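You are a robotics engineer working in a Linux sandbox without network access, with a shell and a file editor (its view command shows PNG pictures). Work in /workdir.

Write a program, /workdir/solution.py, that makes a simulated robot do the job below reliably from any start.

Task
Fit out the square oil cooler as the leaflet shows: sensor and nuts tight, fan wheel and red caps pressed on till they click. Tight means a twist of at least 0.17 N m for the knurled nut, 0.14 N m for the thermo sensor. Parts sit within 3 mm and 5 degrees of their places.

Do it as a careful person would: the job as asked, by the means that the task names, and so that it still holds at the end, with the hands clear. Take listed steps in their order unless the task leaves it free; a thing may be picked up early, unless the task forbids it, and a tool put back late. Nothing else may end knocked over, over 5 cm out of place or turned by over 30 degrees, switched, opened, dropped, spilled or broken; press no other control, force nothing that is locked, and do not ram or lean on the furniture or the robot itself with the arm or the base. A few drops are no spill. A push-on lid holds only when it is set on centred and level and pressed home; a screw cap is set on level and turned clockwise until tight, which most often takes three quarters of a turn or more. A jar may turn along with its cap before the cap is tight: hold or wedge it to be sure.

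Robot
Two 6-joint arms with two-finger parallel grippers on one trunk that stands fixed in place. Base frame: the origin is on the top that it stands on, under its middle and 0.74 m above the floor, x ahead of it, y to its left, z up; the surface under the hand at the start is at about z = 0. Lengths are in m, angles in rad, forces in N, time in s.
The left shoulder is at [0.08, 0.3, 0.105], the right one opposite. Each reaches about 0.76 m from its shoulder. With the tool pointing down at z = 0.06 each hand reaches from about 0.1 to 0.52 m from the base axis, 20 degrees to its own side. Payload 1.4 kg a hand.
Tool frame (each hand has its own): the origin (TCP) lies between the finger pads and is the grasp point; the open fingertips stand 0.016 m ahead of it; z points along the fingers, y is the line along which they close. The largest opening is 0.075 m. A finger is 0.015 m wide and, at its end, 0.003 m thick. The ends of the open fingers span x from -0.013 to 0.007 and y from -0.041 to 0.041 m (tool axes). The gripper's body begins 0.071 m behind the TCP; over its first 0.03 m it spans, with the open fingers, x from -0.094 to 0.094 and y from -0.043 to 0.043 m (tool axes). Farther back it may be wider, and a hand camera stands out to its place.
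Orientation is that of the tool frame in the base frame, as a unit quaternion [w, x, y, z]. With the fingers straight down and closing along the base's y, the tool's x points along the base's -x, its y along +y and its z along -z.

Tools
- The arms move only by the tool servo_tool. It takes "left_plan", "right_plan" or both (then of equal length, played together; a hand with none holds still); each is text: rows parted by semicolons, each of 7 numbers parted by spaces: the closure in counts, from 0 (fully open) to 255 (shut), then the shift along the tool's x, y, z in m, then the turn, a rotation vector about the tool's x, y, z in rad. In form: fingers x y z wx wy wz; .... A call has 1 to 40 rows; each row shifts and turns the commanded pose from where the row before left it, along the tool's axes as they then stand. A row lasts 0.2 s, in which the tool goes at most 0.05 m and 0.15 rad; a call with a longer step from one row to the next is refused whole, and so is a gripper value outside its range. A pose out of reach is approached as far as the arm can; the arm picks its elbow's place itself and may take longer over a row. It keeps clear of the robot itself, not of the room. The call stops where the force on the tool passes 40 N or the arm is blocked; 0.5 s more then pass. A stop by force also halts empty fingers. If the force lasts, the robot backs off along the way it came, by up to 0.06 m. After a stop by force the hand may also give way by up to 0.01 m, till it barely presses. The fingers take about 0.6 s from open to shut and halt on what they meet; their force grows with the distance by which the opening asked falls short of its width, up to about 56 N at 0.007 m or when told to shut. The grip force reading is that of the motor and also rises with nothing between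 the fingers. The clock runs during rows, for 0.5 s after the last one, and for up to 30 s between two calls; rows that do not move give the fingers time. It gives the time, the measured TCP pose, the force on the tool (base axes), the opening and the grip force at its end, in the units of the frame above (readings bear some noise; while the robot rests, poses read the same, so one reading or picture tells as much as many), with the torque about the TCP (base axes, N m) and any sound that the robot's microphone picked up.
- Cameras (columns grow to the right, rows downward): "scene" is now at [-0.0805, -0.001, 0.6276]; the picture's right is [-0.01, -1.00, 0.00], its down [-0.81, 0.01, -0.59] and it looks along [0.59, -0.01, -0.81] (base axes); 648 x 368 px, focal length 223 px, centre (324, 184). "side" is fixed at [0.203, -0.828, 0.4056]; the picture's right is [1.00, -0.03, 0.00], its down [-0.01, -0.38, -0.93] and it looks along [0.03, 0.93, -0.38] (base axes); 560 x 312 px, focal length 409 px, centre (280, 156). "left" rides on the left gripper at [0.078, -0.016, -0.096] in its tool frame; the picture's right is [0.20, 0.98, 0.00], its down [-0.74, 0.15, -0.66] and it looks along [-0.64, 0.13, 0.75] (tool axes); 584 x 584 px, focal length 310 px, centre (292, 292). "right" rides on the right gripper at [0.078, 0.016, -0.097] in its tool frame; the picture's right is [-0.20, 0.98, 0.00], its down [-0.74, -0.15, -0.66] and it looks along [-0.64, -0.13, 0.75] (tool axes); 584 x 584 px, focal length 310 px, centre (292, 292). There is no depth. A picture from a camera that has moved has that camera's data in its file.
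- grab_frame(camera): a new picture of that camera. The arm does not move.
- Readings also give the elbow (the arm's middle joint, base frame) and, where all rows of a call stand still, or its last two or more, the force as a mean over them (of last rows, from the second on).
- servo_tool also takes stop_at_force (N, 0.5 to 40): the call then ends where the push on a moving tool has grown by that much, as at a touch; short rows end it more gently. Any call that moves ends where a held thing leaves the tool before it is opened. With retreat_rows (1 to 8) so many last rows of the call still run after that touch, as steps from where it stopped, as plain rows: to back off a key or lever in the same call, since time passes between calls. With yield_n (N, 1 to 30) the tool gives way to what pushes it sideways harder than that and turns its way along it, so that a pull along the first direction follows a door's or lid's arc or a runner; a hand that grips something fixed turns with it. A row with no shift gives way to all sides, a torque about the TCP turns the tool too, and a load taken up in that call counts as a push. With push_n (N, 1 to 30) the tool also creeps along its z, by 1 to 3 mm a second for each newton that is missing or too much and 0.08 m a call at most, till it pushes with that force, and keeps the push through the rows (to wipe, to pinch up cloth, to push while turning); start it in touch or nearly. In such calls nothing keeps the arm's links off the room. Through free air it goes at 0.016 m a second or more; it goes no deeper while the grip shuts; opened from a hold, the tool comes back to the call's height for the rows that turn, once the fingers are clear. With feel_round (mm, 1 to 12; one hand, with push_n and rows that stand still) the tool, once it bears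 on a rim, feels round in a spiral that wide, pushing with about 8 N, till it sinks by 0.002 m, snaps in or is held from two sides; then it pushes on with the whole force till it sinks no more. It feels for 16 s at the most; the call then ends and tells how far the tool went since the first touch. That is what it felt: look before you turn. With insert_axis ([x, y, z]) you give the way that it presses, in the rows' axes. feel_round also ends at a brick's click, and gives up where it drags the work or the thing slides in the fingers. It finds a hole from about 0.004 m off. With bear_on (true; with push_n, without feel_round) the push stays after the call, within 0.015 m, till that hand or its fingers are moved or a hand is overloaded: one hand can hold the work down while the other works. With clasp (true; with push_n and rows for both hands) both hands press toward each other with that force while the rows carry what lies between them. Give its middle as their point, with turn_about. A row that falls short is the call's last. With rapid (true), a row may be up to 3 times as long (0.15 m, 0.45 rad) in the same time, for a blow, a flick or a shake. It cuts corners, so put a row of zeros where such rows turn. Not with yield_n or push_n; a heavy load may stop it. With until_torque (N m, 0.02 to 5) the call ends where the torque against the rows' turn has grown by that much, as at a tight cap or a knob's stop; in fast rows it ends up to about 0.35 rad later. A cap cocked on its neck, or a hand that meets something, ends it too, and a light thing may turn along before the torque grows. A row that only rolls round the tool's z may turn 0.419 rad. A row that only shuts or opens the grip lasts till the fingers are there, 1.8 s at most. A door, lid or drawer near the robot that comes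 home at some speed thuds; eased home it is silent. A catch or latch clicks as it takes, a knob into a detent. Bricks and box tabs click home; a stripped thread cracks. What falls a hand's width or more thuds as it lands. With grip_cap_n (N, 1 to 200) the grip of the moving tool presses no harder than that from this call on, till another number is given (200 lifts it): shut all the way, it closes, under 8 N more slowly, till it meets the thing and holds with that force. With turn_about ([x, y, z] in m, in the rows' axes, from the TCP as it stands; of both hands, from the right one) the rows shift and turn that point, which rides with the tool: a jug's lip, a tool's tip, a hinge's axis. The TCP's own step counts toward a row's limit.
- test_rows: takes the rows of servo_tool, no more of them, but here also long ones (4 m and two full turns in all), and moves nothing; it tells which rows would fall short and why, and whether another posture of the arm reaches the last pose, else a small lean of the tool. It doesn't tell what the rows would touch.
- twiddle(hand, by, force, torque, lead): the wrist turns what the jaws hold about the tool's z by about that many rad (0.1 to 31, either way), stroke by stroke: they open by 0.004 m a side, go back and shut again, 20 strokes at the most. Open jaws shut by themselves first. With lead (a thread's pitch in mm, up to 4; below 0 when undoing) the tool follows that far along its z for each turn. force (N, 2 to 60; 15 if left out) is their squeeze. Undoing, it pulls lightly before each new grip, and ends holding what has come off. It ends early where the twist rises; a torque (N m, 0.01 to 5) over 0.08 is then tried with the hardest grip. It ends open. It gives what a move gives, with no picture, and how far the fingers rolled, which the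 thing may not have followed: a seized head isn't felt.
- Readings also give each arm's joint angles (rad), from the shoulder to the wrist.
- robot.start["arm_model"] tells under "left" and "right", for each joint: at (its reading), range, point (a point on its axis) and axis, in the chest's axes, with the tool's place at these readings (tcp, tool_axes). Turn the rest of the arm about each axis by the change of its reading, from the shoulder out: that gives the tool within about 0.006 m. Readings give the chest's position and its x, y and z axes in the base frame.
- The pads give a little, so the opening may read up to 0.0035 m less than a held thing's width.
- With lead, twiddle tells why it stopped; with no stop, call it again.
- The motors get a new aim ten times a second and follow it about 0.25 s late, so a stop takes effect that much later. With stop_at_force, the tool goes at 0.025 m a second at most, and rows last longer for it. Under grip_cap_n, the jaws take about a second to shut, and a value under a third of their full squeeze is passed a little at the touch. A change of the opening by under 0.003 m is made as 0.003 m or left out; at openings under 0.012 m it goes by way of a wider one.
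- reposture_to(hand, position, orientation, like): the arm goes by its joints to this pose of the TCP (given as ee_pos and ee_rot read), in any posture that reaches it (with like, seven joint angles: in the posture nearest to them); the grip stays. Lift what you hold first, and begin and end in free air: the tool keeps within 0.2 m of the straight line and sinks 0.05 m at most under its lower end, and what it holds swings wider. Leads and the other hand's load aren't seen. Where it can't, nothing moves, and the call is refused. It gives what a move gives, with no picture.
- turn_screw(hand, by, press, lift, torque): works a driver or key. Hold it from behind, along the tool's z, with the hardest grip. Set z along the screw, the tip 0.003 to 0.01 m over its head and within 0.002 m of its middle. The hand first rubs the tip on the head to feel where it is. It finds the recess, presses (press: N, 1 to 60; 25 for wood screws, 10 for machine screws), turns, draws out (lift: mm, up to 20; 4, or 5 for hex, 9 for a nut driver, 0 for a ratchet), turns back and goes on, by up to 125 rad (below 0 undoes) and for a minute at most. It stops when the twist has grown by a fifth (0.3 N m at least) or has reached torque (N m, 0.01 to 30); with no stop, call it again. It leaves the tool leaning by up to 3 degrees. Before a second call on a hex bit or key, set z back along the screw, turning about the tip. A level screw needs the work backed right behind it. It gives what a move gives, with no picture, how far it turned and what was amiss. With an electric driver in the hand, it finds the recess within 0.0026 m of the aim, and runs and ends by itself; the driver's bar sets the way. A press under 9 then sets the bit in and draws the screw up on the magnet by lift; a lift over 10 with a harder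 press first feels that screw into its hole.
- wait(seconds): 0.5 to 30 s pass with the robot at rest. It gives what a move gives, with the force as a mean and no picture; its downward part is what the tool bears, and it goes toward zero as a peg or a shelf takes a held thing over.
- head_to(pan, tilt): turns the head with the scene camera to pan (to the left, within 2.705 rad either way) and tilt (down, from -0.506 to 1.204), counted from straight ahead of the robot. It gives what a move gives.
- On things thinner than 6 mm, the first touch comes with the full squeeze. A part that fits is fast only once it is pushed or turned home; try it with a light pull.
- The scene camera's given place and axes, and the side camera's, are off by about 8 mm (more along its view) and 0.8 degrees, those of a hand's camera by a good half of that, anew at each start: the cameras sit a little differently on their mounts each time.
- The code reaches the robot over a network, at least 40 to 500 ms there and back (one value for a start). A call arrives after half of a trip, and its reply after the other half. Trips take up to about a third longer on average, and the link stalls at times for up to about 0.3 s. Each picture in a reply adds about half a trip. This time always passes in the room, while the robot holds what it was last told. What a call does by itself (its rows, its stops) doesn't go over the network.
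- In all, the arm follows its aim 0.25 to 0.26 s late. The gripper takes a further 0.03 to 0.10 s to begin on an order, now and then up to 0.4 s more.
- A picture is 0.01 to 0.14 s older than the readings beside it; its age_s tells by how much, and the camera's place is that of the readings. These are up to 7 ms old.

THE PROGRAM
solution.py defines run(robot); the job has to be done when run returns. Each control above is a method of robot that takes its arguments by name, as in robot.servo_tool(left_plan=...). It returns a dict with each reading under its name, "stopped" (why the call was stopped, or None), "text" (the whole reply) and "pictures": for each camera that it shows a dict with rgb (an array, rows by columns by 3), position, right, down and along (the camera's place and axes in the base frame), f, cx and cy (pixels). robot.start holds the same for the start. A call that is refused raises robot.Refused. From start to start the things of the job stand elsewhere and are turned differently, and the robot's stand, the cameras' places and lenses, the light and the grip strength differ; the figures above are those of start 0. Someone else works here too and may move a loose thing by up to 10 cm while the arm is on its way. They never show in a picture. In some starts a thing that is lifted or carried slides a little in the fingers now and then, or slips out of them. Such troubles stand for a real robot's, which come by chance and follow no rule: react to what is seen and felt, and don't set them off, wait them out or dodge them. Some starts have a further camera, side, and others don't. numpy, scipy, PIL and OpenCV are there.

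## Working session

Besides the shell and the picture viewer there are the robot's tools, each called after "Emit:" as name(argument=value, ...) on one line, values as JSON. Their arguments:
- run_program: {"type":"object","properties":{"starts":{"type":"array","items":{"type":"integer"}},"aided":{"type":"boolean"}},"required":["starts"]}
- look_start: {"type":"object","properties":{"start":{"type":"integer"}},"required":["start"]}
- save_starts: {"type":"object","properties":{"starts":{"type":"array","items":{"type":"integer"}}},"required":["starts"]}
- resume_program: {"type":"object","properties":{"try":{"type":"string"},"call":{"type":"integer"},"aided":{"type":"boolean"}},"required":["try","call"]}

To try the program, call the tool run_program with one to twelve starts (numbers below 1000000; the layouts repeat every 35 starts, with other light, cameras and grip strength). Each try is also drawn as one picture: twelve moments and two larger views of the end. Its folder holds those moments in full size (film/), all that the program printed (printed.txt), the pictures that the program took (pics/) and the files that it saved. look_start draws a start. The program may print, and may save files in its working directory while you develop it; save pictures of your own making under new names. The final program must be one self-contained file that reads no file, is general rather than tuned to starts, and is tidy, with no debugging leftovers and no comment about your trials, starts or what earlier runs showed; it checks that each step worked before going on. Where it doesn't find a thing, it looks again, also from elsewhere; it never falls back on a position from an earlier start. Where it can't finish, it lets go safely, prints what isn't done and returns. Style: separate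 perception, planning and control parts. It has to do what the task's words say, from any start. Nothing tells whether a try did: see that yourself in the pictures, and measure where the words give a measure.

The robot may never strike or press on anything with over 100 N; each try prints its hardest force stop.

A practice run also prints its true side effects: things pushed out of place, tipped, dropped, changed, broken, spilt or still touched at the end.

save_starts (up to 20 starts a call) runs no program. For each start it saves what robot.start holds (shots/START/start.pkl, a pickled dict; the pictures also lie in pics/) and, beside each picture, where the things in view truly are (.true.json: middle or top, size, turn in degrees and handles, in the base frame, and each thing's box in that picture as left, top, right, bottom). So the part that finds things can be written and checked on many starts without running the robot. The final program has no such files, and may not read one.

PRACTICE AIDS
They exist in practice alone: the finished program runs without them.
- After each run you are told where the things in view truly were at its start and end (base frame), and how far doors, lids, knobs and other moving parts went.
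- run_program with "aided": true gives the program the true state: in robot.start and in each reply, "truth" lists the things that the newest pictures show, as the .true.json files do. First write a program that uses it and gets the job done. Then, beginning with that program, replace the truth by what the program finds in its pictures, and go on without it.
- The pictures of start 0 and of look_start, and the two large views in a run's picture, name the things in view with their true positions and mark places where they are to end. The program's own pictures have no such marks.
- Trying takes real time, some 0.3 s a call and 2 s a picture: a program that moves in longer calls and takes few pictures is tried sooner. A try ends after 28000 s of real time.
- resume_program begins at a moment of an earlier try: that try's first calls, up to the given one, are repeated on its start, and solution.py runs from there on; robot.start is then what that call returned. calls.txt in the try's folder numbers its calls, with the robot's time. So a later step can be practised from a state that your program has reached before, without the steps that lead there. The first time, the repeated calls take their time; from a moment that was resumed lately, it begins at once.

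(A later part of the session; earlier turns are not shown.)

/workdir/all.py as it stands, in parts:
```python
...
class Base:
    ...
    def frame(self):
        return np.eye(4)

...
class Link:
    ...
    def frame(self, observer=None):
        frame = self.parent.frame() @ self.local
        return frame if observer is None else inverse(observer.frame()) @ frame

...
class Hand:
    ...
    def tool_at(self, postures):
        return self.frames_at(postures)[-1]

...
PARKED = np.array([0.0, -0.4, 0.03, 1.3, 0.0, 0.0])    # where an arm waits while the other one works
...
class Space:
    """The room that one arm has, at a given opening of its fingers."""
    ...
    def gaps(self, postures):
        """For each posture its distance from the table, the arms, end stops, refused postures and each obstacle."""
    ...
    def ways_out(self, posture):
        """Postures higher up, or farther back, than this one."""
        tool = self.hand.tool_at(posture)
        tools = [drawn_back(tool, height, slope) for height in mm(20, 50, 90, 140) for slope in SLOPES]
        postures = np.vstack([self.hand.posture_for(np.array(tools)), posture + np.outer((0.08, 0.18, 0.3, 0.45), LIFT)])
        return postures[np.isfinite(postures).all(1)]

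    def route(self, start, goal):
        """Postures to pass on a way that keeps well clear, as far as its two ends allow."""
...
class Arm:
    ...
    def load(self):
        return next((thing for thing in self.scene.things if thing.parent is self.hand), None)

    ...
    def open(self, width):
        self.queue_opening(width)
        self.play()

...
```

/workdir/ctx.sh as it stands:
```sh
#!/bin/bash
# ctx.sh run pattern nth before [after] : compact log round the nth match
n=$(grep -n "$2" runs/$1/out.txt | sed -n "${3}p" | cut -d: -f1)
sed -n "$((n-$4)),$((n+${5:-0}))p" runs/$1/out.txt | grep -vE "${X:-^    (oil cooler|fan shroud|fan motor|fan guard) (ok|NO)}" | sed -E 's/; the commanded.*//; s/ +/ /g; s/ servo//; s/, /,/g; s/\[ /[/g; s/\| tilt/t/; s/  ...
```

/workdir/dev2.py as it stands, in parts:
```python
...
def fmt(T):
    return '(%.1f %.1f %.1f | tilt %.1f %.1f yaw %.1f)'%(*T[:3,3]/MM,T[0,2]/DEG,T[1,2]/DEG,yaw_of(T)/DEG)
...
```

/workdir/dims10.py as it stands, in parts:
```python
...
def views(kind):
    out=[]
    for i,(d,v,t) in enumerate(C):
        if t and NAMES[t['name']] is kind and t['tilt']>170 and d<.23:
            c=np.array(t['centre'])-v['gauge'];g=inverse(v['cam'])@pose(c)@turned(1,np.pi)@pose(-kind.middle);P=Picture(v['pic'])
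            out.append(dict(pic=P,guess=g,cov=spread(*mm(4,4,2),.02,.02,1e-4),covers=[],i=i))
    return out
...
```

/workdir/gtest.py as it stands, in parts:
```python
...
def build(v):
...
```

```bash
cd /workdir && cat gtest.py ptest.py; ./ctx.sh 026_start86 "no free way" 1 14 8; echo ------; ./ctx.sh 026_start18 "held up" 1 14 8
```

```text
"""fall finder test on fset.pkl"""
import os;os.environ['OMP_NUM_THREADS']=os.environ['OPENBLAS_NUM_THREADS']='1'
from dev2 import *
import copy,collections
from multiprocessing import Pool
cv2.setNumThreads(1)
class R: pass
C=pickle.load(open('fset.pkl','rb'));B={};KN={k.name:k for k in KINDS}
def build(v):
    s=v.get('run',f'020_start{v["s"]}')
    if s not in B:
        r=R();r.start=pickle.load(open(f'runs/{s}/start.pkl','rb'));B[s]=Scene(r);B[s].robot=None
    sc=copy.deepcopy(B[s],{id(k):k for k in KINDS});sc.base.belief.covariance*=.01;sc.note(v['reply'])
    for h,H in sc.hands.items():
        F=v['hands'][h][2];H.faults[6]=H.faults[6]@FINGERS_AHEAD@inverse(H.frame())@F@inverse(FINGERS_AHEAD);H.frames=H.frames_at(H.posture)
        if h==v['name']: H.camera.local=inverse(F)@v['cam']
    for n,T in v['things']:
        k=KN[n];t=[x for x in sc.all(k) if not x.known][0]
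        if T[2,3]>.04 and sc.cooler.known: t.put(sc.cooler,inverse(sc.cooler.frame())@T,flat_spread(.5*MM,0))
        else: t.put(sc.base,T,flat_spread(2*MM,.5*DEG))
    sc.pictures[v['name']]=Picture(v['pic']);return sc,sc.view(v['name'])
def case(i,kind=None):
    d,v,t=C[i];sc,view=build(v);c=None
    if t:
        kind=NAMES[t['name']];c=np.array(t['centre'])-v['gauge'];x=min(sc.all(kind),key=lambda x:norm(x.middle-c) if x.known else .04)
    else:
        x=min(sc.all(kind),key=lambda x:view.share(x) if x.known else -1)
        if x.known and view.share(x)>0: return None
    sc.note_fall(x);return sc,view,x,c
def crop(i,items=(),r=.04,at=None):
    d,v,t=C[i];P=Picture(v['pic']);p=apply(inverse(v['cam']),np.array(t['centre'])-v['gauge'] if at is None else at);u=P.project(p).clip(0,580);n=min(r/norm(p)*P.focal,150)
    im=cv2.resize(draw(P,items,4,crop=(*u,n)),(200,200),interpolation=cv2.INTER_AREA)[::-1,::-1].copy();cv2.putText(im,f'{i} T{t and t["tilt"]} d{norm(p):.2f}',(2,12),0,.45,(0,255,255),1);return im
def one(job):
    i,kn=job;d,v,t=C[i];q=case(i,KN.get(kn))
    if not q: return None
    sc,view,x,c=q;t0=time.process_time();FallFinder(view,x).find();dt=time.process_time()-t0;im=None
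    if x.known:
        near=min([a for a in v['truth'] if NAMES.get(a['name']) is x.kind],key=lambda a:norm(np.array(a['centre'])-v['gauge']-x.middle),default=None)
        e=norm(np.array(near['centre'])-v['gauge']-x.middle) if near else 1
        if t: e=norm(c-x.middle)
        dt_=abs(tilt_of(x.frame())/DEG-near['tilt']) if near else 0
        if x.kind is SPACER and near: dt_=min(dt_,abs(180-tilt_of(x.frame())/DEG-near['tilt']))
        res='false' if e>.025 else 'tilt' if dt_>20 else 'ok'
        im=crop(i,[(x.kind.solids,x.frame(view.camera))],at=x.middle)
    else: res='none';e=0;im=t and crop(i)
    if im is not None: cv2.putText(im,res+' '+x.kind.name.split()[1]+(' %d z%d'%(tilt_of(x.frame())/DEG,x.middle[2]*1e3) if x.known else ''),(2,194),0,.45,(0,255,255),1)
    return i,x.kind.name,t and t['tilt'],d,res,e,dt,im
if __name__=='__main__':
    ks=[k for k in (NUT,CAP,SPACER,SENSOR,MOTOR) if len(sys.argv)<2 or k.name.split()[1] in sys.argv[1]]
    J=[(i,None) for i,c in enumerate(C) if c[2] and NAMES[c[2]['name']] in ks]+[(i,k.name) for i,c in enumerate(C) if not c[2] for k in ks]
    A=[a for a in Pool(2).map(one,J,4) if a];G=collections.defaultdict(collections.Counter)
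    for i,n,T,d,res,e,dt,im in A: G[n,-1 if T is None else round(T/45)*45,'far' if d>.2 else 'near'][res]+=1
    for k in sorted(G): print(k,dict(G[k]))
    print('cpu',np.mean([a[6] for a in A]),np.max([a[6] for a in A]),collections.Counter((a[2] is None,a[4]) for a in A))
    bad=[a[7] for a in A if a[7] is not None and a[4]!='ok']
    if bad: mont(bad[:54],9)
"""plans the whole job on every layout, kinematically"""
import os;os.environ['OMP_NUM_THREADS']=os.environ['OPENBLAS_NUM_THREADS']='1'
from dev2 import *
from multiprocessing import Pool
class R: pass
def make(s):
    r=R();r.start=pickle.load(open(f'shots/{s}/start.pkl','rb'));sc=Scene(r);seed(sc,s)
    for h in sc.hands.values(): h.posture=PARKED.copy();h.unsettle(0)
    return sc
def go(sc,h,T,w):
    q=h.posture_for(T);h.width=w;way=Space(sc,h,w).route(h.posture,q);h.posture=q;h.unsettle(0);return len(way)
def one(s):
    sc=make(s);out=[];t0=time.time()
    for seat in leaflet_seats(sc):
        loose=[t for t in sc.all(seat.kind) if t.parent is sc.base and t.known]
        if not loose: out.append('?');continue
        t=min(loose,key=lambda t:stretch(sc,t));txt=seat.kind.name.split()[1][:2];hold=HOLDS[t.kind]
        try:
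            for _ in range(4):
                p=MovePlanner(sc,t,seat);m=p.plan()
                if not m.score: t.local=shifted(t.local,TowPlanner(sc,t).plan(np.random.default_rng(0))[2]);txt+='RTOWR';continue
                txt+='%s%d'%(m.hand.side[0].upper(),180.5-tilt_of(m.grip)/DEG);h=m.hand
                go(sc,h,drawn_back(t.frame()@m.grip,p.clear+HOVER,SLOPES[p.taking_ease(h,(t.frame()@m.grip)[None]).argmax()]),hold.opening)
                t.put(h,inverse(m.grip),flat_spread(0,0));m=MovePlanner(sc,t,seat).plan()
                go(sc,h,raised(m.seat.frame()@m.attitude,m.seat.entry+HOVER)@m.grip,hold.width)
                t.put(m.seat.host,upright(*m.seat.place,yaw_of(m.attitude)),flat_spread(0,0))
                if m.seat is seat: break
            else: txt+=' LOOP'
            seat.thing=t
            if t.kind in PITCHES: w=plan_swing(sc,seat);txt+='/%d'%((w.first-w.last)/DEG/10+.5)
        except Setback as e:
            txt+=' FAIL(%s %s)'%(str(e)[:16],np.round(t.place[:2],2));t.put(seat.host,pose(seat.place),flat_spread(0,0))
            for h in sc.hands.values(): h.posture=PARKED.copy()
        out.append(txt)
    return '%d %.0fs '%(s,time.time()-t0)+' '.join(x for x in out if re.search(r'[LR].*[LR]|[LR](2[5-9]|[3-5]\d)|FAIL|LOOP|/\d$|\?',x))
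if __name__=='__main__':
    for l in Pool(2).imap(one,eval(sys.argv[1]) if sys.argv[1:] else range(35)): print(l)
 lag [-0.8 0.7 0.6]
#381 r 3 p [155.1 -33.9 26.5] F [-0.5,-0.4,2.6] w 18.2 16.4  lag [-0.5 0.5 1.7]
#382 r 1 p [154.4 -33.8 27. ] F [2.3,-0.1,-1.3] w 18.2 16.7  lag [-1.2 0.5 0.4]
#383 r 1 p [155.1 -33.6 27.5] F [2.5,1.2,-0.3] w 30.2 0.1 
#384 r 2 p [155.2 -35.4 44.5] F [-0.2,0.5,-1.5] w 30.2 0.0 
EXAMINE rubber spacer (152.7 -42.2 0.0 t 0.0 0.0 yaw 120.4)
#385 r 38 p [145.1 20.1 61.6] F [-0.5,-4.2,-0.3] w 30.2 0.0 
#386 r 1 p [145.8 20.4 61.3] F [-1.0,-2.2,-0.9] w 74.8 0.2 
#387 view 76 FALLFIND rubber spacer (154.6 -43.7 0.3 t 0.1 -1.2 yaw -0.0) [155. -44. 6.] T1 True true [154. -41.] z[0. 12.] tilt 0 yaw 105.0 cpu 4.2
TAKE rubber spacer (154.6 -43.7 0.3 t 0.1 -1.2 yaw -0.0) real 1185 cpu 126
PLAN left score 0.64 lean 15 seat [-72. 72. 45.] cpu 0.6
PRINT Setback: there is no free way for the arm.
#388 l 1 p [292. 300.4 278.4] F [0.4,-0.4,-0.6] w 35.3 0.0 
#389 r 1 p [145.9 20.9 61.5] F [0.2,-2.9,-0.3] w 74.8 0.0 
TAKE rubber spacer (154.6 -43.7 0.3 t 0.1 -1.2 yaw -0.0) real 1197 cpu 130
PLAN left score 0.64 lean 15 seat [-72. 72. 45.] cpu 0.7
PRINT Setback: there is no free way for the arm.
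#390 l 1 p [292. 300.4 278.5] F [0.7,-0.3,-0.9] w 35.3 0.0 
#391 r 1 p [145.9 21.3 61.8] F [0.1,-2.3,-0.2] w 74.8 0.1 
TAKE rubber spacer (154.6 -43.7 0.3 t 0.1 -1.2 yaw -0.0) real 1209 cpu 134
------
 port cap ok 0.88 0.74 sur 1.1 d[0.1 0.3 -0.1] (353.4 209.2 67.7 t -0.4 -0.5 yaw -39.4) true [352. 208.] z[68. 84.] tilt 0
#153 l 3 p [351. 207.1 88.3] F [1.6,-0.7,1.2] w 25.0 27.4  lag [0.1 0.4 0.6]
#154 l 7 p [351.1 207.7 80.1] F [-0.8,-0.2,0.6] w 25.0 27.8  lag [0.2 1. 0.9]
#155 l 2 p [351.6 207.9 74.2] F [0.9,-0.3,3.1] w 25.0 28.3  lag [0.7 1.2 1. ]
LEAVE_ON_SEAT (1.0 -1.1 1.1 t -0.0 0.3 yaw -140.2)
#156 l 1 p [351.1 208.1 74.3] F [-2.5,1.6,-1.6] w 25.0 28.7  lag [0.2 1.3 0.1]
#157 l 1 p [351.3 208.4 74.3] F [-2.4,0.5,0.0] w 35.9 0.1 
#158 l 3 p [349.5 208.5 94.1] F [-0.3,-1.1,-2.1] w 35.9 0.1 
PRESS port cap
#159 l 10 p [338.7 191.4 92.7] F [1.5,-7.5,-3.4] w 0.0 19.3 
PRINT Setback: the arm was held up on its way.
#160 l 1 p [347.6 206.3 107.2] F [-1.6,-0.1,-0.9] w 36.0 0.0 
#161 l 2 p [346.3 205.1 127.5] F [-2.8,1.1,-2.7] w 36.0 0.0  lag [-1.3 -1.2 0.3]
#162 r 1 p [291. -302. 277.3] F [-0.9,-0.1,0.3] w 74.9 0.1 
PRESS port cap
#163 l 5 p [352.8 205.3 110.7] F [3.6,-1.1,1.5] w 0.0 10.9 
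#164 l 3 p [350.8 205.9 100.2] F [1.9,-0.2,1.5] w 0.0 10.8  lag [-0.5 -0.2 0.3]
```

```bash
cd /workdir && cat src/i_grasps.py src/c_robot.py
```

```text
# ======================================================================================
# Planning: grips, seats and views
# ======================================================================================

PINCH = mm(-1.5, 0, 11)     # the middle of the fingertips, in the tool's frame
TIP = mm(3, 0, 16)          # where shut fingers that lean ahead touch first
HEADINGS = np.arange(36) * 10 * DEG
LEANS = np.r_[-40:45:5, 45:56:2] * DEG
HOVER = 20 * MM
FULL_WIDTH = 75 * MM


def tool_over(point, heading, lean):
    """The tool with its fingertips at a point, leaning ahead from straight down."""
    return pose(point) @ turned(2, heading) @ turned(1, -lean) @ FINGERS_DOWN @ pose(-PINCH)


def heading_of(tool):
    return np.arctan2(-tool[0, 1], tool[1, 1])


@dataclass
class Hold:
    """How a kind of part is held: at what height, how wide it is there (mm), and how hard (N)."""
    height: float
    width: float
    force: float
    play: float = 16.0

    def __post_init__(self):
        self.height, self.width, self.opening = mm(self.height, self.width, self.width + self.play)

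    def point(self, lean):
        return UP * (self.height + 1.5 * MM * abs(np.sin(2 * lean)))


HOLDS = {SENSOR: Hold(14, 23.4, 30), CAP: Hold(9, 26, 28), SPACER: Hold(8, 20, 20), NUT: Hold(11, 24, 42),
         SHROUD: Hold(44, 4, 50, 21), MOTOR: Hold(19, 48, 40), WHEEL: Hold(20.5, 42, 50), GUARD: Hold(10.5, 37.2, 45)}


def grips(kind, lean):
    """The poses that the tool may take on a part, in the part's frame."""
    point = HOLDS[kind].point(lean) if abs(lean) < 100 * DEG else kind.middle
    if kind is SHROUD:
        walls = (np.arange(4)[:, None] * 90 + (-12, 0, 12)).reshape(-1, 1) * DEG
        return (turned(2, walls) @ tool_over(point + mm(68.4, 0, 0), np.array([90, -90]) * DEG, lean)).reshape(-1, 4, 4)
    return tool_over(point, HEADINGS, lean)


def ease(space, tools, heights, slope=0.0):
    """How well, from 0 to 1, the arm can take each pose of the tool at all these heights above it."""
    postures = space.hand.posture_for(np.array([drawn_back(tools, height, slope) for height in heights]))
    room = space.hand.room(postures).min(0) - 0.03
    out, able = np.zeros(room.shape), (room > 0) & (tools[..., 2, 2] < -0.3)
    if able.any():
        gaps = space.gaps(postures[:, able].reshape(-1, 6))
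        gaps[:, 0] = np.where(gaps[:, 0] > 1 * MM, 1, -1)
        gaps[:, 1] -= 15 * MM
        gap = gaps.min(1).reshape(len(heights), -1).min(0)
        slant = np.arccos(-tools[able][:, 2, 2].clip(-1, 1))
        elbow, roll = postures[0][able][:, [2, 5]].T
        out[able] = (np.sqrt(ramp(gap, space.margin, 16 * MM)) * ramp(room[able], -0.05, 0.09)
                     * ramp(elbow, -1.4, -0.9) * (1 - 0.12 * np.abs(roll)) / (1 + (slant / 0.7) ** 2))
    return out


PITCHES = {SENSOR: 1.5 * MM, NUT: 1.0 * MM}
PRESSED = (CAP, WHEEL)
ON_STUDS = (SPACER, NUT)


@dataclass(eq=False)
class Seat:
    """Where a part's foot ends up on its host, and how far above that (mm) it meets its guide
    and ceases to be led down."""
    kind: Kind
    host: object
    place: np.ndarray
    entry: float = 0.0
    stop: float = 0.0
    thing: Thing = None
    wound: float = 0.0
    done: bool = False

    def __post_init__(self):
        self.entry, self.stop = mm(self.entry, self.stop)

    def frame(self):
        return self.host.frame() @ pose(self.place)

    def offset(self, thing):
        return inverse(self.frame()) @ thing.frame()

    def holds(self, thing):
        offset = self.offset(thing)
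        return (norm(offset[:2, 3]) < (6 if self.kind in ON_STUDS else 3) * MM and tilt_of(offset) < 6 * DEG
                and -4 * MM < offset[2, 3] < self.stop + 3 * MM
                and (self.kind.folds != 4 or abs(wrap(yaw_of(offset), np.pi / 2)) < 2 * DEG))

    def receive(self, thing):
        height = self.stop * (self.kind is not SPACER)
        thing.put(self.host, upright(*self.place + UP * height, yaw_of(self.offset(thing))),
                  spread(*mm(0.6, 0.6, 0.4 + (self.kind in PRESSED)), 0.3 * DEG, 0.3 * DEG, 0.6 * MM / self.kind.radius))
        self.thing, self.wound, thing.fallen, thing.glimpsed = thing, 0.0, False, False

    def fasten(self):
        self.thing.local[2, 3], self.done = self.place[2], True


def leaflet_seats(scene):
    """The seats in the leaflet's order; within a step, those nearer to the robot first."""
    cooler, (shroud,), (motor,) = scene.cooler, scene.all(SHROUD), scene.all(MOTOR)
    steps = [[Seat(SENSOR, cooler, mm(*SENSOR_BOSS, 47.4), 8, 4.4)],
             [Seat(CAP, cooler, mm(*port, 51.5), 12.5, 2.5) for port in PORTS],
             [Seat(SPACER, cooler, mm(*corner, 45), 93, 14) for corner in CORNERS],
             [Seat(SHROUD, cooler, mm(0, 0, 57), 81)],
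             [Seat(MOTOR, shroud, mm(0, 0, 4), 10)],
             [Seat(WHEEL, motor, mm(0, 0, 28), 12, 2)],
             [Seat(GUARD, cooler, mm(0, 0, 117), 21)],
             [Seat(NUT, cooler, mm(*corner, 121), 17, 6) for corner in CORNERS]]
    seats = [seat for step in steps for seat in sorted(step, key=lambda seat: stretch(scene, seat))]
    for seat in seats:
        if seat.kind is SPACER and stretch(scene, seat) < 0.125:
            seat.stop = 45 * MM     # the arm's own foot is in the way lower down
    return seats


def stretch(scene, item):
    """How far a thing or seat is from the arm that stands nearest to the cooler."""
    base = min(BASES.values(), key=lambda base: norm(scene.cooler.place - base))
    return norm((item.frame()[:3, 3] - base)[:2])


@dataclass
class Move:
    """A way to take a part and set it somewhere."""
    score: float = 0.0
    hand: Hand = None
    grip: np.ndarray = None
    seat: Seat = None
    attitude: np.ndarray = None     # the part's pose on the seat


def best_move(moves):
    return max(moves, key=lambda move: move.score, default=Move())


class MovePlanner:
    """Plans a part's next move: onto its seat, or else to a spot from where it gets there better.

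    An option is a hand, the grips that it can take on the part, and how good they are. The drop is
    how far above the bench a part is let go that sits so badly in the fingers that it cannot reach it.
    """

    def __init__(self, scene, thing, seat, drop=0.0):
        self.scene, self.thing, self.seat, self.drop = scene, thing, seat, drop
        self.kind, self.hold = thing.kind, HOLDS[thing.kind]
        self.clear = max(self.kind.height - self.hold.height, self.kind.radius * thing.tipped) + 5 * MM

    def taking_ease(self, hand, tools):
        """One row for each slope on which the hand may come and go."""
        space = Space(self.scene, hand, self.hold.opening, [self.thing])
        return np.array([ease(space, tools, (0, self.clear, self.clear + HOVER), slope) * (1 - 0.1 * slope)
                         for slope in SLOPES])

    def options(self, frame):
        leans = LEANS if tilt_of(frame) < 30 * DEG else np.arange(-180, 180, 5) * DEG
        choice = np.array([grips(self.kind, lean) for lean in leans])
        for hand in self.scene.hands.values():
            scores = self.taking_ease(hand, frame @ choice).max(0) * ramp(np.abs((frame @ choice)[..., 2, 1]), 0.6, 0)
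            if self.kind is SENSOR and leans is LEANS:
                scores *= 1 - 1.3 * np.abs(wrap(HEADINGS - 30 * DEG, 60 * DEG))
            keep = scores > 0
            if self.kind.folds != 4:
                keep &= scores == scores.max(1, keepdims=True)
            if keep.any():
                yield hand, choice[keep], scores[keep]

    def setting(self, option, seat, attitudes, weights):
        hand, choice, scores = option
        space = Space(self.scene, hand, self.hold.width + 10 * MM, [self.thing])
        table = ease(space, seat.frame() @ attitudes @ choice[:, None], (seat.stop, seat.entry + HOVER))
        table = np.sqrt(table * scores[:, None]) * weights
        best = np.unravel_index(table.argmax(), table.shape)
        return Move(table[best], hand, choice[best[0]], seat, np.broadcast_to(attitudes, table.shape + (4, 4))[best])

    def seating(self, options):
        """The more the tool leans, the worse its camera judges depth and the more its wrist gives way."""
        square, moves = self.kind.folds == 4, []
        for option in options:
            slant = np.arccos(-option[1][:, None, 2, 2].clip(-1, 1)) / (0.7 if square else 0.4)
            moves.append(self.setting(option, self.seat, turned(2, HEADINGS[::9 if square else 1]), 1 / (1 + slant ** 4)))
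        return best_move(moves)

    def spots(self, hand):
        """A few free spots on the bench, handy for this arm and for the one that fits the parts."""
        scene, radius = self.scene, self.kind.radius
        spots = scene.free_spots(10 * MM, radius + 12 * MM, [self.thing])
        fitter = min(BASES.values(), key=lambda base: norm(scene.cooler.place - base))
        merit = ramp(scene.clearance(spots, [self.thing]) - radius, -20 * MM, 60 * MM)
        merit *= ramp(spots[:, 0], 0.06, 0.16)
        for base in (fitter, BASES[hand.side]):
            away = norm((spots - base)[:, :2])
            merit *= ramp(away, 0.12, 0.3) * ramp(away, 0.7, 0.38)
        for _ in range(8):
            if merit.any():
                yield spots[merit.argmax()]
                merit[norm(spots - spots[merit.argmax()]) < 45 * MM] = 0

    def resting(self, option, spot, tilts, height, weights=1.0):
        """Setting the part on the bench at one of these tilts, or so nearly that it drops the rest of the way."""
        spins = turned(2, np.arctan2(option[1][:, 0, 1], option[1][:, 1, 1]))[:, None]
        seat, moves = Seat(self.kind, self.scene.base, spot), []
        offs = np.array([0, 1, -1]) * min(10 * DEG, 3 * MM / self.kind.radius)
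        for tilt, off in itertools.product(tilts, offs):
            lift = height + abs(off) * self.kind.radius + self.drop
            rest = pose(UP * lift) @ turned(1, tilt + off) @ pose(-self.kind.middle)
            moves.append(self.setting(option, seat, turned(2, HEADINGS) @ rest @ spins, weights * (0.7 if off else 1)))
        return best_move(moves)

    def standing(self, option):
        hand, choice, scores = option
        best, moves = np.argsort(-scores)[:80], []
        for spot in self.spots(hand):
            move = self.resting((hand, choice[best], scores[best]), spot, [0], self.kind.height / 2)
            if move.score:
                onward = self.seating(self.options(pose(spot))).score
                moves.append(replace(move, score=np.sqrt(move.score) * (onward + 0.01)))
                if min(move.score + 0.2, onward) > 0.6:
                    break
        return best_move(moves)

    def laying(self, option):
        """Laying the part on its side, so turned that it can then be stood up."""
        lying, moves = self.kind.rests[0], []
        righting = np.concatenate([grips(self.kind, lean * DEG)[::18] for lean in (-45, 55)])
        for spot in self.spots(option[0]):
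            tools = (pose(spot) @ turned(2, HEADINGS) @ lying)[:, None] @ righting
            onward = np.max([self.taking_ease(hand, tools) for hand in self.scene.hands.values()], (0, 1, 3))
            moves += [self.resting(option, spot, [side * np.pi / 2], apply(lying, self.kind.middle)[2],
                                   np.roll(onward, 9 - 9 * side) + 0.01) for side in (1, -1)]
        return best_move(moves)

    def freeing(self, option):
        """Carrying a part, upside down as it is, to where there is room to turn it over."""
        return best_move(self.resting(option, spot, [np.pi], self.kind.height / 2)
                         for spot in itertools.islice(self.spots(option[0]), 2))

    def plan(self, aside=False):
        thing, held = self.thing, isinstance(self.thing.parent, Hand)
        options = [(thing.parent, inverse(thing.local)[None], np.ones(1))] if held else list(self.options(thing.frame()))
        move = Move() if aside else self.seating(options)
        if move.score < 0.5:
            other = best_move(map(self.standing, options))
            move = other if move.score <= 0.65 * other.score else move
        for way in (self.laying, self.freeing):
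            if not move.score and self.kind.rests and thing.fallen:
                move = best_move(map(way, options))
        if not move.score and held and self.drop < 12 * MM:
            move = MovePlanner(self.scene, thing, self.seat, self.drop + 5 * MM).plan(aside=True)
        return move


@dataclass
class Swing:
    """The headings through which a hand can turn a screw part, and one to come and go at."""
    hand: Hand
    lean: float
    first: float
    last: float
    home: float


def plan_swing(scene, seat):
    hold, swings = HOLDS[seat.kind], []
    for hand, lean in itertools.product(scene.hands.values(), np.arange(0, 36, 5) * DEG):
        space = Space(scene, hand, hold.width + 10 * MM, [seat.thing])
        tools = seat.frame() @ tool_over(hold.point(lean), HEADINGS, lean)
        free = ease(space, tools, (0, seat.stop)) > 0.12
        coming = ease(space, tools, (seat.stop + seat.kind.height - hold.height + HOVER,))
        for start in np.flatnonzero(free & ~np.roll(free, 1)):
            run = start + np.arange(np.argmin(np.roll(free, -start)))
            home = run[coming[run % 36].argmax()]
            if coming[home % 36] and len(run) > (7 if seat.kind.folds else 4):
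                swings.append(Swing(hand, lean, *np.array([run[-1], start, home]) * 10 * DEG))
    if not swings:
        raise Setback(f"there is no room to turn the {seat.kind.name}")
    return max(swings, key=lambda swing: swing.first - swing.last - 1.5 * swing.lean)


def plan_press(scene, seat, chance):
    """How shut fingertips can bear on the middle of a part's top."""
    tools = np.concatenate([tool_over(UP * seat.kind.height, HEADINGS, lean) @ pose(PINCH - TIP)
                            for lean in np.arange(6, 37, 5) * DEG])
    moves = []
    for hand in scene.hands.values():
        scores = ease(Space(scene, hand, 0.0, [seat.thing]), seat.frame() @ tools, (0, seat.stop + HOVER))
        scores *= chance.uniform(0.93, 1, len(scores))
        moves.append(Move(scores.max(), hand, tools[scores.argmax()], seat))
    if not best_move(moves).score:
        raise Setback(f"there is no room to press the {seat.kind.name}")
    return best_move(moves)


class TowPlanner:
    """Plans how a part that cannot be lifted from where it lies is slid to a nearer or freer place.

    Any rough pinch will do for that. Rolled over, the hand can lean farther, and so reach farther.
    """

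    def __init__(self, scene, thing):
        self.scene, self.thing, self.kind = scene, thing, thing.kind
        self.opening = max(HOLDS[self.kind].opening, thing.tipped * self.kind.height + 12 * MM)
        if self.kind is WHEEL:
            self.opening = 16 * MM

    def pinches(self):
        thing, leans, rolls = self.thing, np.r_[-40:45:10, 46:70:2] * DEG, (0, 12, -12, 24, -24, 32, -32)
        if self.kind is WHEEL:
            blade = [tool_over(mm(55, 12, 12), np.arange(170, 216, 5) * DEG, lean) for lean in leans[leans > 1]]
            tools, rolls = turned(2, np.arange(7)[:, None] * 2 * np.pi / 7) @ np.concatenate(blade), (90, -90)
        else:
            tools = np.concatenate([grips(self.kind, lean) for lean in leans])
        tools = tools.reshape(-1, 1, 4, 4) @ pose(PINCH) @ turned(2, np.array(rolls) * DEG) @ pose(-PINCH)
        frame = pose(thing.middle - HOLDS[self.kind].point(0)) if thing.tipped else thing.frame()
        return raised(frame, 4 * MM) @ tools.reshape(-1, 4, 4)

    @staticmethod
    def short_of(tools, distance):
        """The way in. The more the hand leans, the more level it comes."""
        out, way = tools.copy(), tools[..., :3, 2].copy()
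        way[..., 2] **= 3
        out[..., :3, 3] -= distance * unit(way)
        return out

    def shifts(self):
        middle, shifts = self.thing.middle, np.vstack([ring(length, 0, 24) for length in (30, 55, 80)])
        rooms = [self.scene.clearance(middle + share * shifts, [self.thing]) - self.kind.radius
                 for share in np.linspace(0, 1, 8)]
        away = np.min([norm(middle + shifts - base) for base in BASES.values()], 0)
        merits = np.minimum(rooms[-1], 40 * MM) - np.abs(away - 0.4) * ramp(away, 0.2, 0.7)
        merits -= np.min(rooms, 0) < np.minimum(rooms[0], 3 * MM)
        return shifts[np.argsort(-merits)[:12]]

    def plan(self, chance):
        """A hand, its grip in the part's frame, and the shift."""
        tows = []
        for hand in self.scene.hands.values():
            space, tools = Space(self.scene, hand, self.opening, [self.thing], 0.0), self.pinches()
            scores = np.minimum(ease(space, tools, (0,)), ease(space, self.short_of(tools, HOVER), (0, HOVER)))
            scores *= chance.uniform(0.93, 1, len(scores)) / (0.3 + np.abs(tools[:, 2, 1])) ** 2
            best = np.argsort(-scores)[:200]
            for rank, shift in enumerate(self.shifts()):
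                table = scores[best] * ease(space, shifted(tools[best], shift), (0, HOVER)) ** 2 / (3 + rank)
                tows.append((table.max(), hand, inverse(self.thing.frame()) @ tools[best[table.argmax()]], shift))
        score, *tow = max(tows, key=lambda tow: tow[0])
        if not score:
            raise Setback(f"there is no way to move the {self.kind.name}")
        return tow


def plan_close_look(scene, thing, chance):
    """A hand, and a pose in which its camera sees a thing from near by and from well above."""
    attitudes = np.concatenate([tool_over(thing.middle, HEADINGS[::2], lean * DEG) for lean in range(-40, 61, 10)])
    in_view = [unit(np.array([0, -above, 1])) * (distance + thing.kind.radius)
               for above in (0.2, 0.5) for distance in (0.14, 0.17, 0.21, 0.26)]
    points = thing.middle + ring(thing.kind.radius / MM, 0)
    covers = [(other.kind.solids, other.frame()) for other in scene.known()
              if other.kind.height > 30 * MM and other is not thing]
    moves = []
    for hand in scene.hands.values():
        tools = np.concatenate([attitudes @ pose(PINCH - point) for point in apply(hand.camera.local, in_view)])
        sights = (tools @ hand.camera.local)[:, :3, 3] - thing.middle
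        scores = (np.minimum(ease(Space(scene, hand, FULL_WIDTH, margin=10 * MM), tools, (0, -10 * MM)), 0.2)
                  * ramp(unit(sights)[:, 2], 0.1, 0.8) / norm(sights) * chance.uniform(0.7, 1, len(tools)))
        moves += [Move(scores[i] * (1.05 - hidden(covers, points, thing.middle + sights[i]).mean()) ** 2,
                       hand, tools[i]) for i in np.argsort(-scores)[:150]]
    if not best_move(moves).score:
        raise Setback(f"there is no room to look at the {thing.kind.name}")
    return best_move(moves)


class Search:
    """Chooses views of the spots where a thing may be, and keeps track of what has been seen."""

    def __init__(self, scene, chance, thing=None):
        self.scene, self.chance, self.nearer = scene, chance, 0.0
        self.spots = scene.free_spots(28 * MM, 8 * MM) + UP * 8 * MM
        if thing and thing.fallen:
            self.spots = np.vstack([self.spots, scene.spots_on_cooler(28 * MM, 53 * MM)])
            self.nearer = 45 * MM
        self.hope = ramp(np.min([norm(self.spots - base) for base in BASES.values()], 0), 0.9, 0.55)
        self.blur = norm(self.spots[:, None] - self.spots) <= (thing.kind.radius if thing else 0)
        if thing and thing.place.any():
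            self.hope *= 0.01 + np.exp(-(norm((self.spots - thing.place)[:, :2]) / 0.11) ** 2)

    def sights(self, hand, tools):
        picture, fingers = self.scene.pictures[hand.side], gripper_blocks(hand.width)
        things = [(thing.kind.solids, thing.frame()) for thing in self.scene.known() if thing.kind.height > 50 * MM]
        for tool in tools:
            camera = tool @ hand.camera.local
            points = apply(inverse(camera), self.spots)
            sight = (picture.contains(picture.project(points), 40) * ramp(norm(points) + self.nearer, 0.52, 0.3)
                     * ~hidden(things + [(fingers, tool)], self.spots, camera[:3, 3]))
            yield (self.blur @ sight / self.blur.sum(1)) ** 2

    def next_view(self):
        views = []
        for hand in self.scene.hands.values():
            postures = self.chance.uniform((-1.7, -0.7, -0.8, 0.9, -0.4, -1.5), (1.7, 0.9, 0.6, 1.45, 0.4, 1.5), (600, 6))
            tools = hand.tool_at(postures)
            postures = postures[(np.abs(tools[:, 2, 3] + self.nearer - 0.21) < 0.045) & (tools[:, 2, 2] < -0.75)]
            postures = postures[Space(self.scene, hand).gaps(postures).min(1) > 35 * MM][:50]
            views += [(sight @ self.hope / (1 + 0.1 * norm(posture - hand.posture)), hand, posture)
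                      for posture, sight in zip(postures, self.sights(hand, hand.tool_at(postures)))]
        if not views:
            raise Setback("there is no room to look about")
        return max(views, key=lambda view: view[0])[1:]

    def note_view(self, hand):
        self.hope *= 1 - 0.9 * next(self.sights(hand, [hand.frame()]))


ROBOT_STANDS = [post(52, 130), crate((-60, 25), (-25, 25), (0, 350)), crate((-150, 0), (-60, 60), (350, 700))]
ROBOT_STANDS += [bulk for y in (300, -300)
                 for bulk in (post(52, 145, (65, y)), crate((22, 98), (y - 102, y + 102), (0, 20)))]


def robot_balls(side, frames, width, load=()):
    """Centres and radii of balls that cover an arm and its load; the first four cover the upper arm."""
    finger = mm((-1, 2, 12.5, 3.5), (-2, 2.5, 5, 5), (-10, 2, 4, 4), (-1, 3.5, -5, 5.5), (-12, 3, -7, 6),
                (-22, 2, -8, 4), (-1, 6, -18, 7), (-16, 5, -21, 8), (-32, 4, -23, 7), (-3, 9, -32, 9),
                (-24, 8, -38, 11), (-45, 6, -38, 8), (-7, 13, -48, 13), (-35, 12, -54, 13), (-62, 8, -51, 10),
                (-76, 7, -56, 8), (-89, 6, -58, 7))
    finger[:, 1] += width / 2
    stalk = -17 if side == "left" else 17
    body = mm(*[(x, y, -83, 12) for x in (-10, -33, -57, -80) for y in (-31, -10, 10, 31)],
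              *[(x, stalk * (x + 15) / 100, -110, 8) for x in (0, 20, 40, 60)],
              (85, stalk, -104, 14), (-44, 0, -118, 33), (-44, 0, -150, 33), (-44, 0, -180, 34))
    shapes = {1: mm(*[(0, 0, z, 46) for z in (80, 140, 200, 264)]),
              2: mm((5, 0, 55, 58), *[(x, 0, 60, 42) for x in (65, 110, 155, 200, 245)]),
              3: mm((35, 0, 15, 40), (74, 0, 65, 36)),
              6: np.vstack([finger, finger * (1, -1, 1, 1), body, np.reshape(load, (-1, 4))])}
    centres = [balls[:, :3] @ np.swapaxes(frames[link][..., :3, :3], -1, -2) + frames[link][..., None, :3, 3]
               for link, balls in shapes.items()]
    return np.concatenate(centres, -2), np.concatenate([balls[:, 3] for balls in shapes.values()])
```

```bash
cd /workdir && cat > t8.py <<'E'
from gtest import *
V=pickle.load(open('runs/026_start86/views.pkl','rb'));v=V[76];del V;v['run']='026_start86';v['s']=86;sc,view=build(v)
h=sc.hands['right'];print(h.width,np.round(h.posture,2),fmt(h.frame()))
for w in (.075,.05,.03,0.01):
    S=Space(sc,h,w);g=S.gaps(h.posture[None])[0];print(w,[(i,round(x*1e3,1)) for i,x in enumerate(g) if x<.03])
    t0=time.time()
    try: print(len(S.route(h.posture,PARKED)),time.time()-t0)
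    except Setback as e: print(e,time.time()-t0)
S=Space(sc,h,.075)
for q in S.ways_out(h.posture):
    g=S.gaps(q[None])[0];print(np.round(h.tool_at(q)[:3,3]*1e3),[(i,round(x*1e3,1)) for i,x in enumerate(g) if x<.02])
print(h.refused)
E
python3 t8.py; ./ctx.sh 026_start18 "held up" 1 22 0 | head -8; python3 - <<'E'
import pickle,numpy as np
C=pickle.load(open('/workdir/runs/026_start18/calls.pkl','rb'))
for c in C:
    if c[0] in (158,159,160,163): print(c[0],c[1],c[2]);print(c[3]['text'][:900],c[3]['stopped'])
E
```

```text
0.0748 [ 1.37  0.34  0.1   1.05 -0.03 -0.32] (156.8 4.0 53.2 | tilt 0.1 0.1 yaw 24.3)
0.075 [(18, np.float64(23.7)), (23, np.float64(17.2)), (88, np.float64(25.7))]
there is no free way for the arm 3.1570851802825928
0.05 [(23, np.float64(29.5))]
3 0.060495853424072266
0.03 []
3 0.03983569145202637
0.01 []
3 0.04147624969482422
[157.   4.  73.] [(23, np.float64(17.2))]
[157.   4.  73.] [(23, np.float64(17.2))]
[157.   4. 103.] [(23, np.float64(20.0))]
[157.   4. 103.] []
[157.   4. 143.] []
[157.   4. 143.] []
[157.   4. 193.] [(3, np.float64(-71.7))]
[157.   4. 193.] [(3, np.float64(-71.3))]
[157.   7.  77.] [(23, np.float64(17.7))]
[157.   8. 107.] []
[156.   6. 143.] []
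[153.  -3. 188.] []
[]
 port cap ok 0.88 0.74 sur 0.6 d[0. -0.9 -0.2] (352.4 209.7 83.9 t 0.5 -0.2 yaw -39.4) true [351. 209.] z[84. 100.] tilt 1
#150 l 3 p [351.1 205.8 96.4] F [1.9,-0.4,2.4] w 25.0 28.0  lag [0.1 -0.6 0.9]
#151 l 3 p [350.6 206.1 89.3] F [2.0,-0.6,1.0] w 25.0 27.6  lag [-0.4 -0.3 -1.2]
#152 view 38 port cap ok 0.88 0.74 sur 1.1 d[0.1 0.3 -0.1] (353.4 209.2 67.7 t -0.4 -0.5 yaw -39.4) true [352. 208.] z[68. 84.] tilt 0
#153 l 3 p [351. 207.1 88.3] F [1.6,-0.7,1.2] w 25.0 27.4  lag [0.1 0.4 0.6]
#154 l 7 p [351.1 207.7 80.1] F [-0.8,-0.2,0.6] w 25.0 27.8  lag [0.2 1. 0.9]
#155 l 2 p [351.6 207.9 74.2] F [0.9,-0.3,3.1] w 25.0 28.3  lag [0.7 1.2 1. ]
LEAVE_ON_SEAT (1.0 -1.1 1.1 t -0.0 0.3 yaw -140.2)
158 servo_tool {'left_plan': '133 -0.002524 -0.000469 -0.011960 -0.002571 -0.011712 -0.000666; 133 -0.000347 0.000088 -0.008902 -0.001614 -0.005264 0.000055; 133 -0.000212 0.000054 -0.007330 0.000099 -0.000030 0.000010'}
time: 342.9
left_ee_pos: [0.3495, 0.2085, 0.0941]
left_ee_rot: [0.014, 0.328, 0.945, 0.0]
left_wrist_force: [-0.3, -1.1, -2.1]
left_ft_torque: [0.01, -0.05, -0.02]
left_width: 0.0359
left_grip_force: 0.1
left_joint angles: [0.351, 0.258, 0.0, 1.651, 1.204, 1.571, -0.316]
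left_elbow: [0.142, 0.27, 0.36]
right_ee_pos: [0.291, -0.302, 0.2773]
right_ee_rot: [0.322, -0.002, 0.947, -0.001]
right_wrist_force: [-0.4, 0.4, -0.2]
right_ft_torque: [0.01, -0.04, 0.02]
right_width: 0.0749
right_grip_force: 0.0
right_joint angles: [-0.01, -0.41, 0.0, 1.597, 1.299, 1.566, -0.012]
right_elbow: [-0.0248, -0.2989, 0.347]
left joints allow a turn about the tool's z of: [1.745, -2.443]
chest position: [0.0002, -0.0003, 0.105]
chest axes: [[1.0, 0.0, 0.0], [0.0, 1.0, 0.0], [0.0, 0.0, 1.0]]
head pan, tilt: [0.002, 0.901] None
159 servo_tool {'left_plan': '255 0.000000 0.000000 0.000000 0.000000 0.000000 0.000000; 255 0.002597 -0.000016 -0.008809 -0.012113 -0.024949 0.001103; 255 -0.000426 0.000119 -0.011259 -0.012664 -0.037942 0.000076; 255 -0.000918 0.000586 0.002318 -0.010885 -0.009807 -0.039707; 255 0.000107 0.000244 0.001063 -0.013789 -0.013599 -0.074134; 255 -0.000345 -0.000353 0.001535 -0.013261 -0.020684 -0.101546; 255 -0.000751 -0.000425 0.001701 -0.012361 -0.023755 -0.110826; 255 -0.001023 -0.000464 0.001578 -0.009334 -0.022740 -0.101885; 255 -0.000939 -0.000410 0.001161 -0.005564 -0.017094 -0.074613; 255 -0.000402 -0.000185 0.000452 -0.001864 -0.006716 -0.028954'}
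time: 347.0
left_ee_pos: [0.3387, 0.1914, 0.0927]
left_ee_rot: [0.07, 0.095, 0.993, -0.023]
left_wrist_force: [1.5, -7.5, -3.4]
left_ft_torque: [0.46, 0.37, -0.4]
left_width: 0.0
left_grip_force: 19.3
left_joint angles: [0.344, 0.138, 0.0, 1.792, 1.065, 1.562, 0.155]
left_elbow: [0.1131, 0.281, 0.3671]
right_ee_pos: [0.291, -0.302, 0.2773]
right_ee_rot: [0.322, -0.002, 0.947, -0.001]
right_wrist_force: [-0.3, 0.6, -0.1]
right_ft_torque: [0.0, 0.01, 0.04]
right_width: 0.0749
right_grip_force: 0.1
right_joint angles: [-0.01, -0.41, 0.0, 1.597, 1.299, 1.566, -0.012]
right_elbow: [-0.0248, -0.2989, 0.347]
left joints allow a turn about the tool's z of: [2.269, -1.92]
chest position: [0.0002, -0.0003, 0.105]
chest axes: [[1.0, 0.0, -0.0001], [0.0, 1.0, 0.0], [0.0001, 0.0, 1.0]]
head pan, tilt: [0.002, 0.901] None
160 servo_tool {'left_plan': '133 0.000000 0.000000 0.000000 0.000000 0.000000 0.000000'}
time: 348.0
left_ee_pos: [0.3476, 0.2063, 0.1072]
left_ee_rot: [0.108, 0.074, 0.991, -0.003]
left_wrist_force: [-1.6, -0.1, -0.9]
left_mean force: [0.87, -1.99, -2.44]
left_ft_torque: [0.02, 0.07, -0.04]
left_width: 0.036
left_grip_force: 0.0
left_joint angles: [0.316, 0.086, 0.0, 1.792, 1.052, 1.616, 0.162]
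left_elbow: [0.0999, 0.287, 0.3681]
right_ee_pos: [0.291, -0.302, 0.2773]
right_ee_rot: [0.322, -0.002, 0.947, -0.001]
right_wrist_force: [0.1, 0.3, -0.4]
right_mean force: [0.33, 0.39, -0.26]
right_ft_torque: [0.0, -0.02, -0.02]
right_width: 0.0749
right_grip_force: 0.0
right_joint angles: [-0.01, -0.41, 0.0, 1.597, 1.299, 1.566, -0.012]
right_elbow: [-0.0248, -0.2989, 0.347]
left joints allow a turn about the tool's z of: [2.269, -1.92]
chest position: [0.0002, -0.0003, 0.105]
chest axes: [[1.0, 0.0, 0.0], [0.0, 1.0, 0.0], [0.0, 0.0, 1.0]]
head pan, tilt: [0.002, 0.901] None
163 servo_tool {'left_plan': '255 0.000000 0.000000 0.000000 0.000000 0.000000 0.000000; 255 0.002023 -0.001912 0.006437 0.016445 -0.010435 0.036007; 255 -0.000168 0.000808 0.006393 0.018279 -0.032980 0.055325; 255 0.000097 0.001374 0.006248 0.013657 -0.034197 0.055851; 255 0.000189 0.000663 0.002775 0.005490 -0.015813 0.025550'}
time: 353.0
left_ee_pos: [0.3528, 0.2053, 0.1107]
left_ee_rot: [0.156, 0.155, 0.975, -0.017]
left_wrist_force: [3.6, -1.1, 1.5]
left_ft_torque: [0.03, 0.09, 0.03]
left_width: 0.0
left_grip_force: 10.9
left_joint angles: [0.321, 0.012, 0.0, 1.862, 0.951, 1.587, 0.003]
left_elbow: [0.082, 0.293, 0.369]
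right_ee_pos: [0.2909, -0.3021, 0.2773]
right_ee_rot: [0.322, -0.002, 0.947, -0.001]
right_wrist_force: [0.1, 0.4, 0.1]
right_ft_torque: [0.05, -0.02, -0.02]
right_width: 0.0749
right_grip_force: 0.1
right_joint angles: [-0.01, -0.41, 0.0, 1.597, 1.299, 1.566, -0.012]
right_elbow: [-0.0248, -0.2989, 0.347]
left joints allow a turn about the tool's z of: [2.094, -2.094]
chest position: [0.0002, -0.0003, 0.105]
chest axes: [[1.0, 0.0, 0.0], [0.0, 1.0, 0.0], [0.0, 0.0, 1.0]]
head pan, tilt: [0.002, 0.901] None
```

```bash
cd /workdir && cat >> t8.py <<'E'
import lib
sw=lib.shortest_way
def sw2(nodes,p):
    n=[0,0]
    def pp(a,b):
        r=p(a,b);n[bool(r)]+=1;return r
    w=sw(nodes,pp);print(len(nodes),n,w,'from start',[i for i in range(1,min(len(nodes),26)) if p(nodes[0],nodes[i])],'to goal',[i for i in range(2,min(len(nodes),26)) if p(nodes[i],nodes[1])]);return w
lib.shortest_way=sw2
try: S.route(h.posture,PARKED)
except Setback as e: print(e)
print(np.round(S.gaps(PARKED[None])[0][:8],3))
E
python3 t8.py | tail -6
```

```text
14 [15, 10] [] from start [] to goal [3, 4, 6, 7, 8, 9, 10, 11, 12, 13]
48 [144, 43] [] from start [] to goal [3, 4, 6, 7, 8, 9, 10, 11, 12, 13, 14, 15, 16, 17, 18, 19, 20, 21, 22, 23, 24, 25]
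177 [251, 68] [] from start [2, 3, 4, 5, 6, 7, 8, 9, 10, 11] to goal [6, 7, 10, 11, 12, 13, 14, 15, 16, 17, 18, 19, 20, 21, 22, 23, 24, 25]
273 [250, 82] [] from start [2, 3, 4, 5, 6, 7, 8, 9, 10, 11, 21, 22] to goal [6, 7, 10, 11, 12, 13, 14, 15, 16, 17, 18, 19, 20, 22, 23, 24, 25]
there is no free way for the arm
[0.25 0.45 0.09 0.1  0.22 0.21 0.17 0.51]
```

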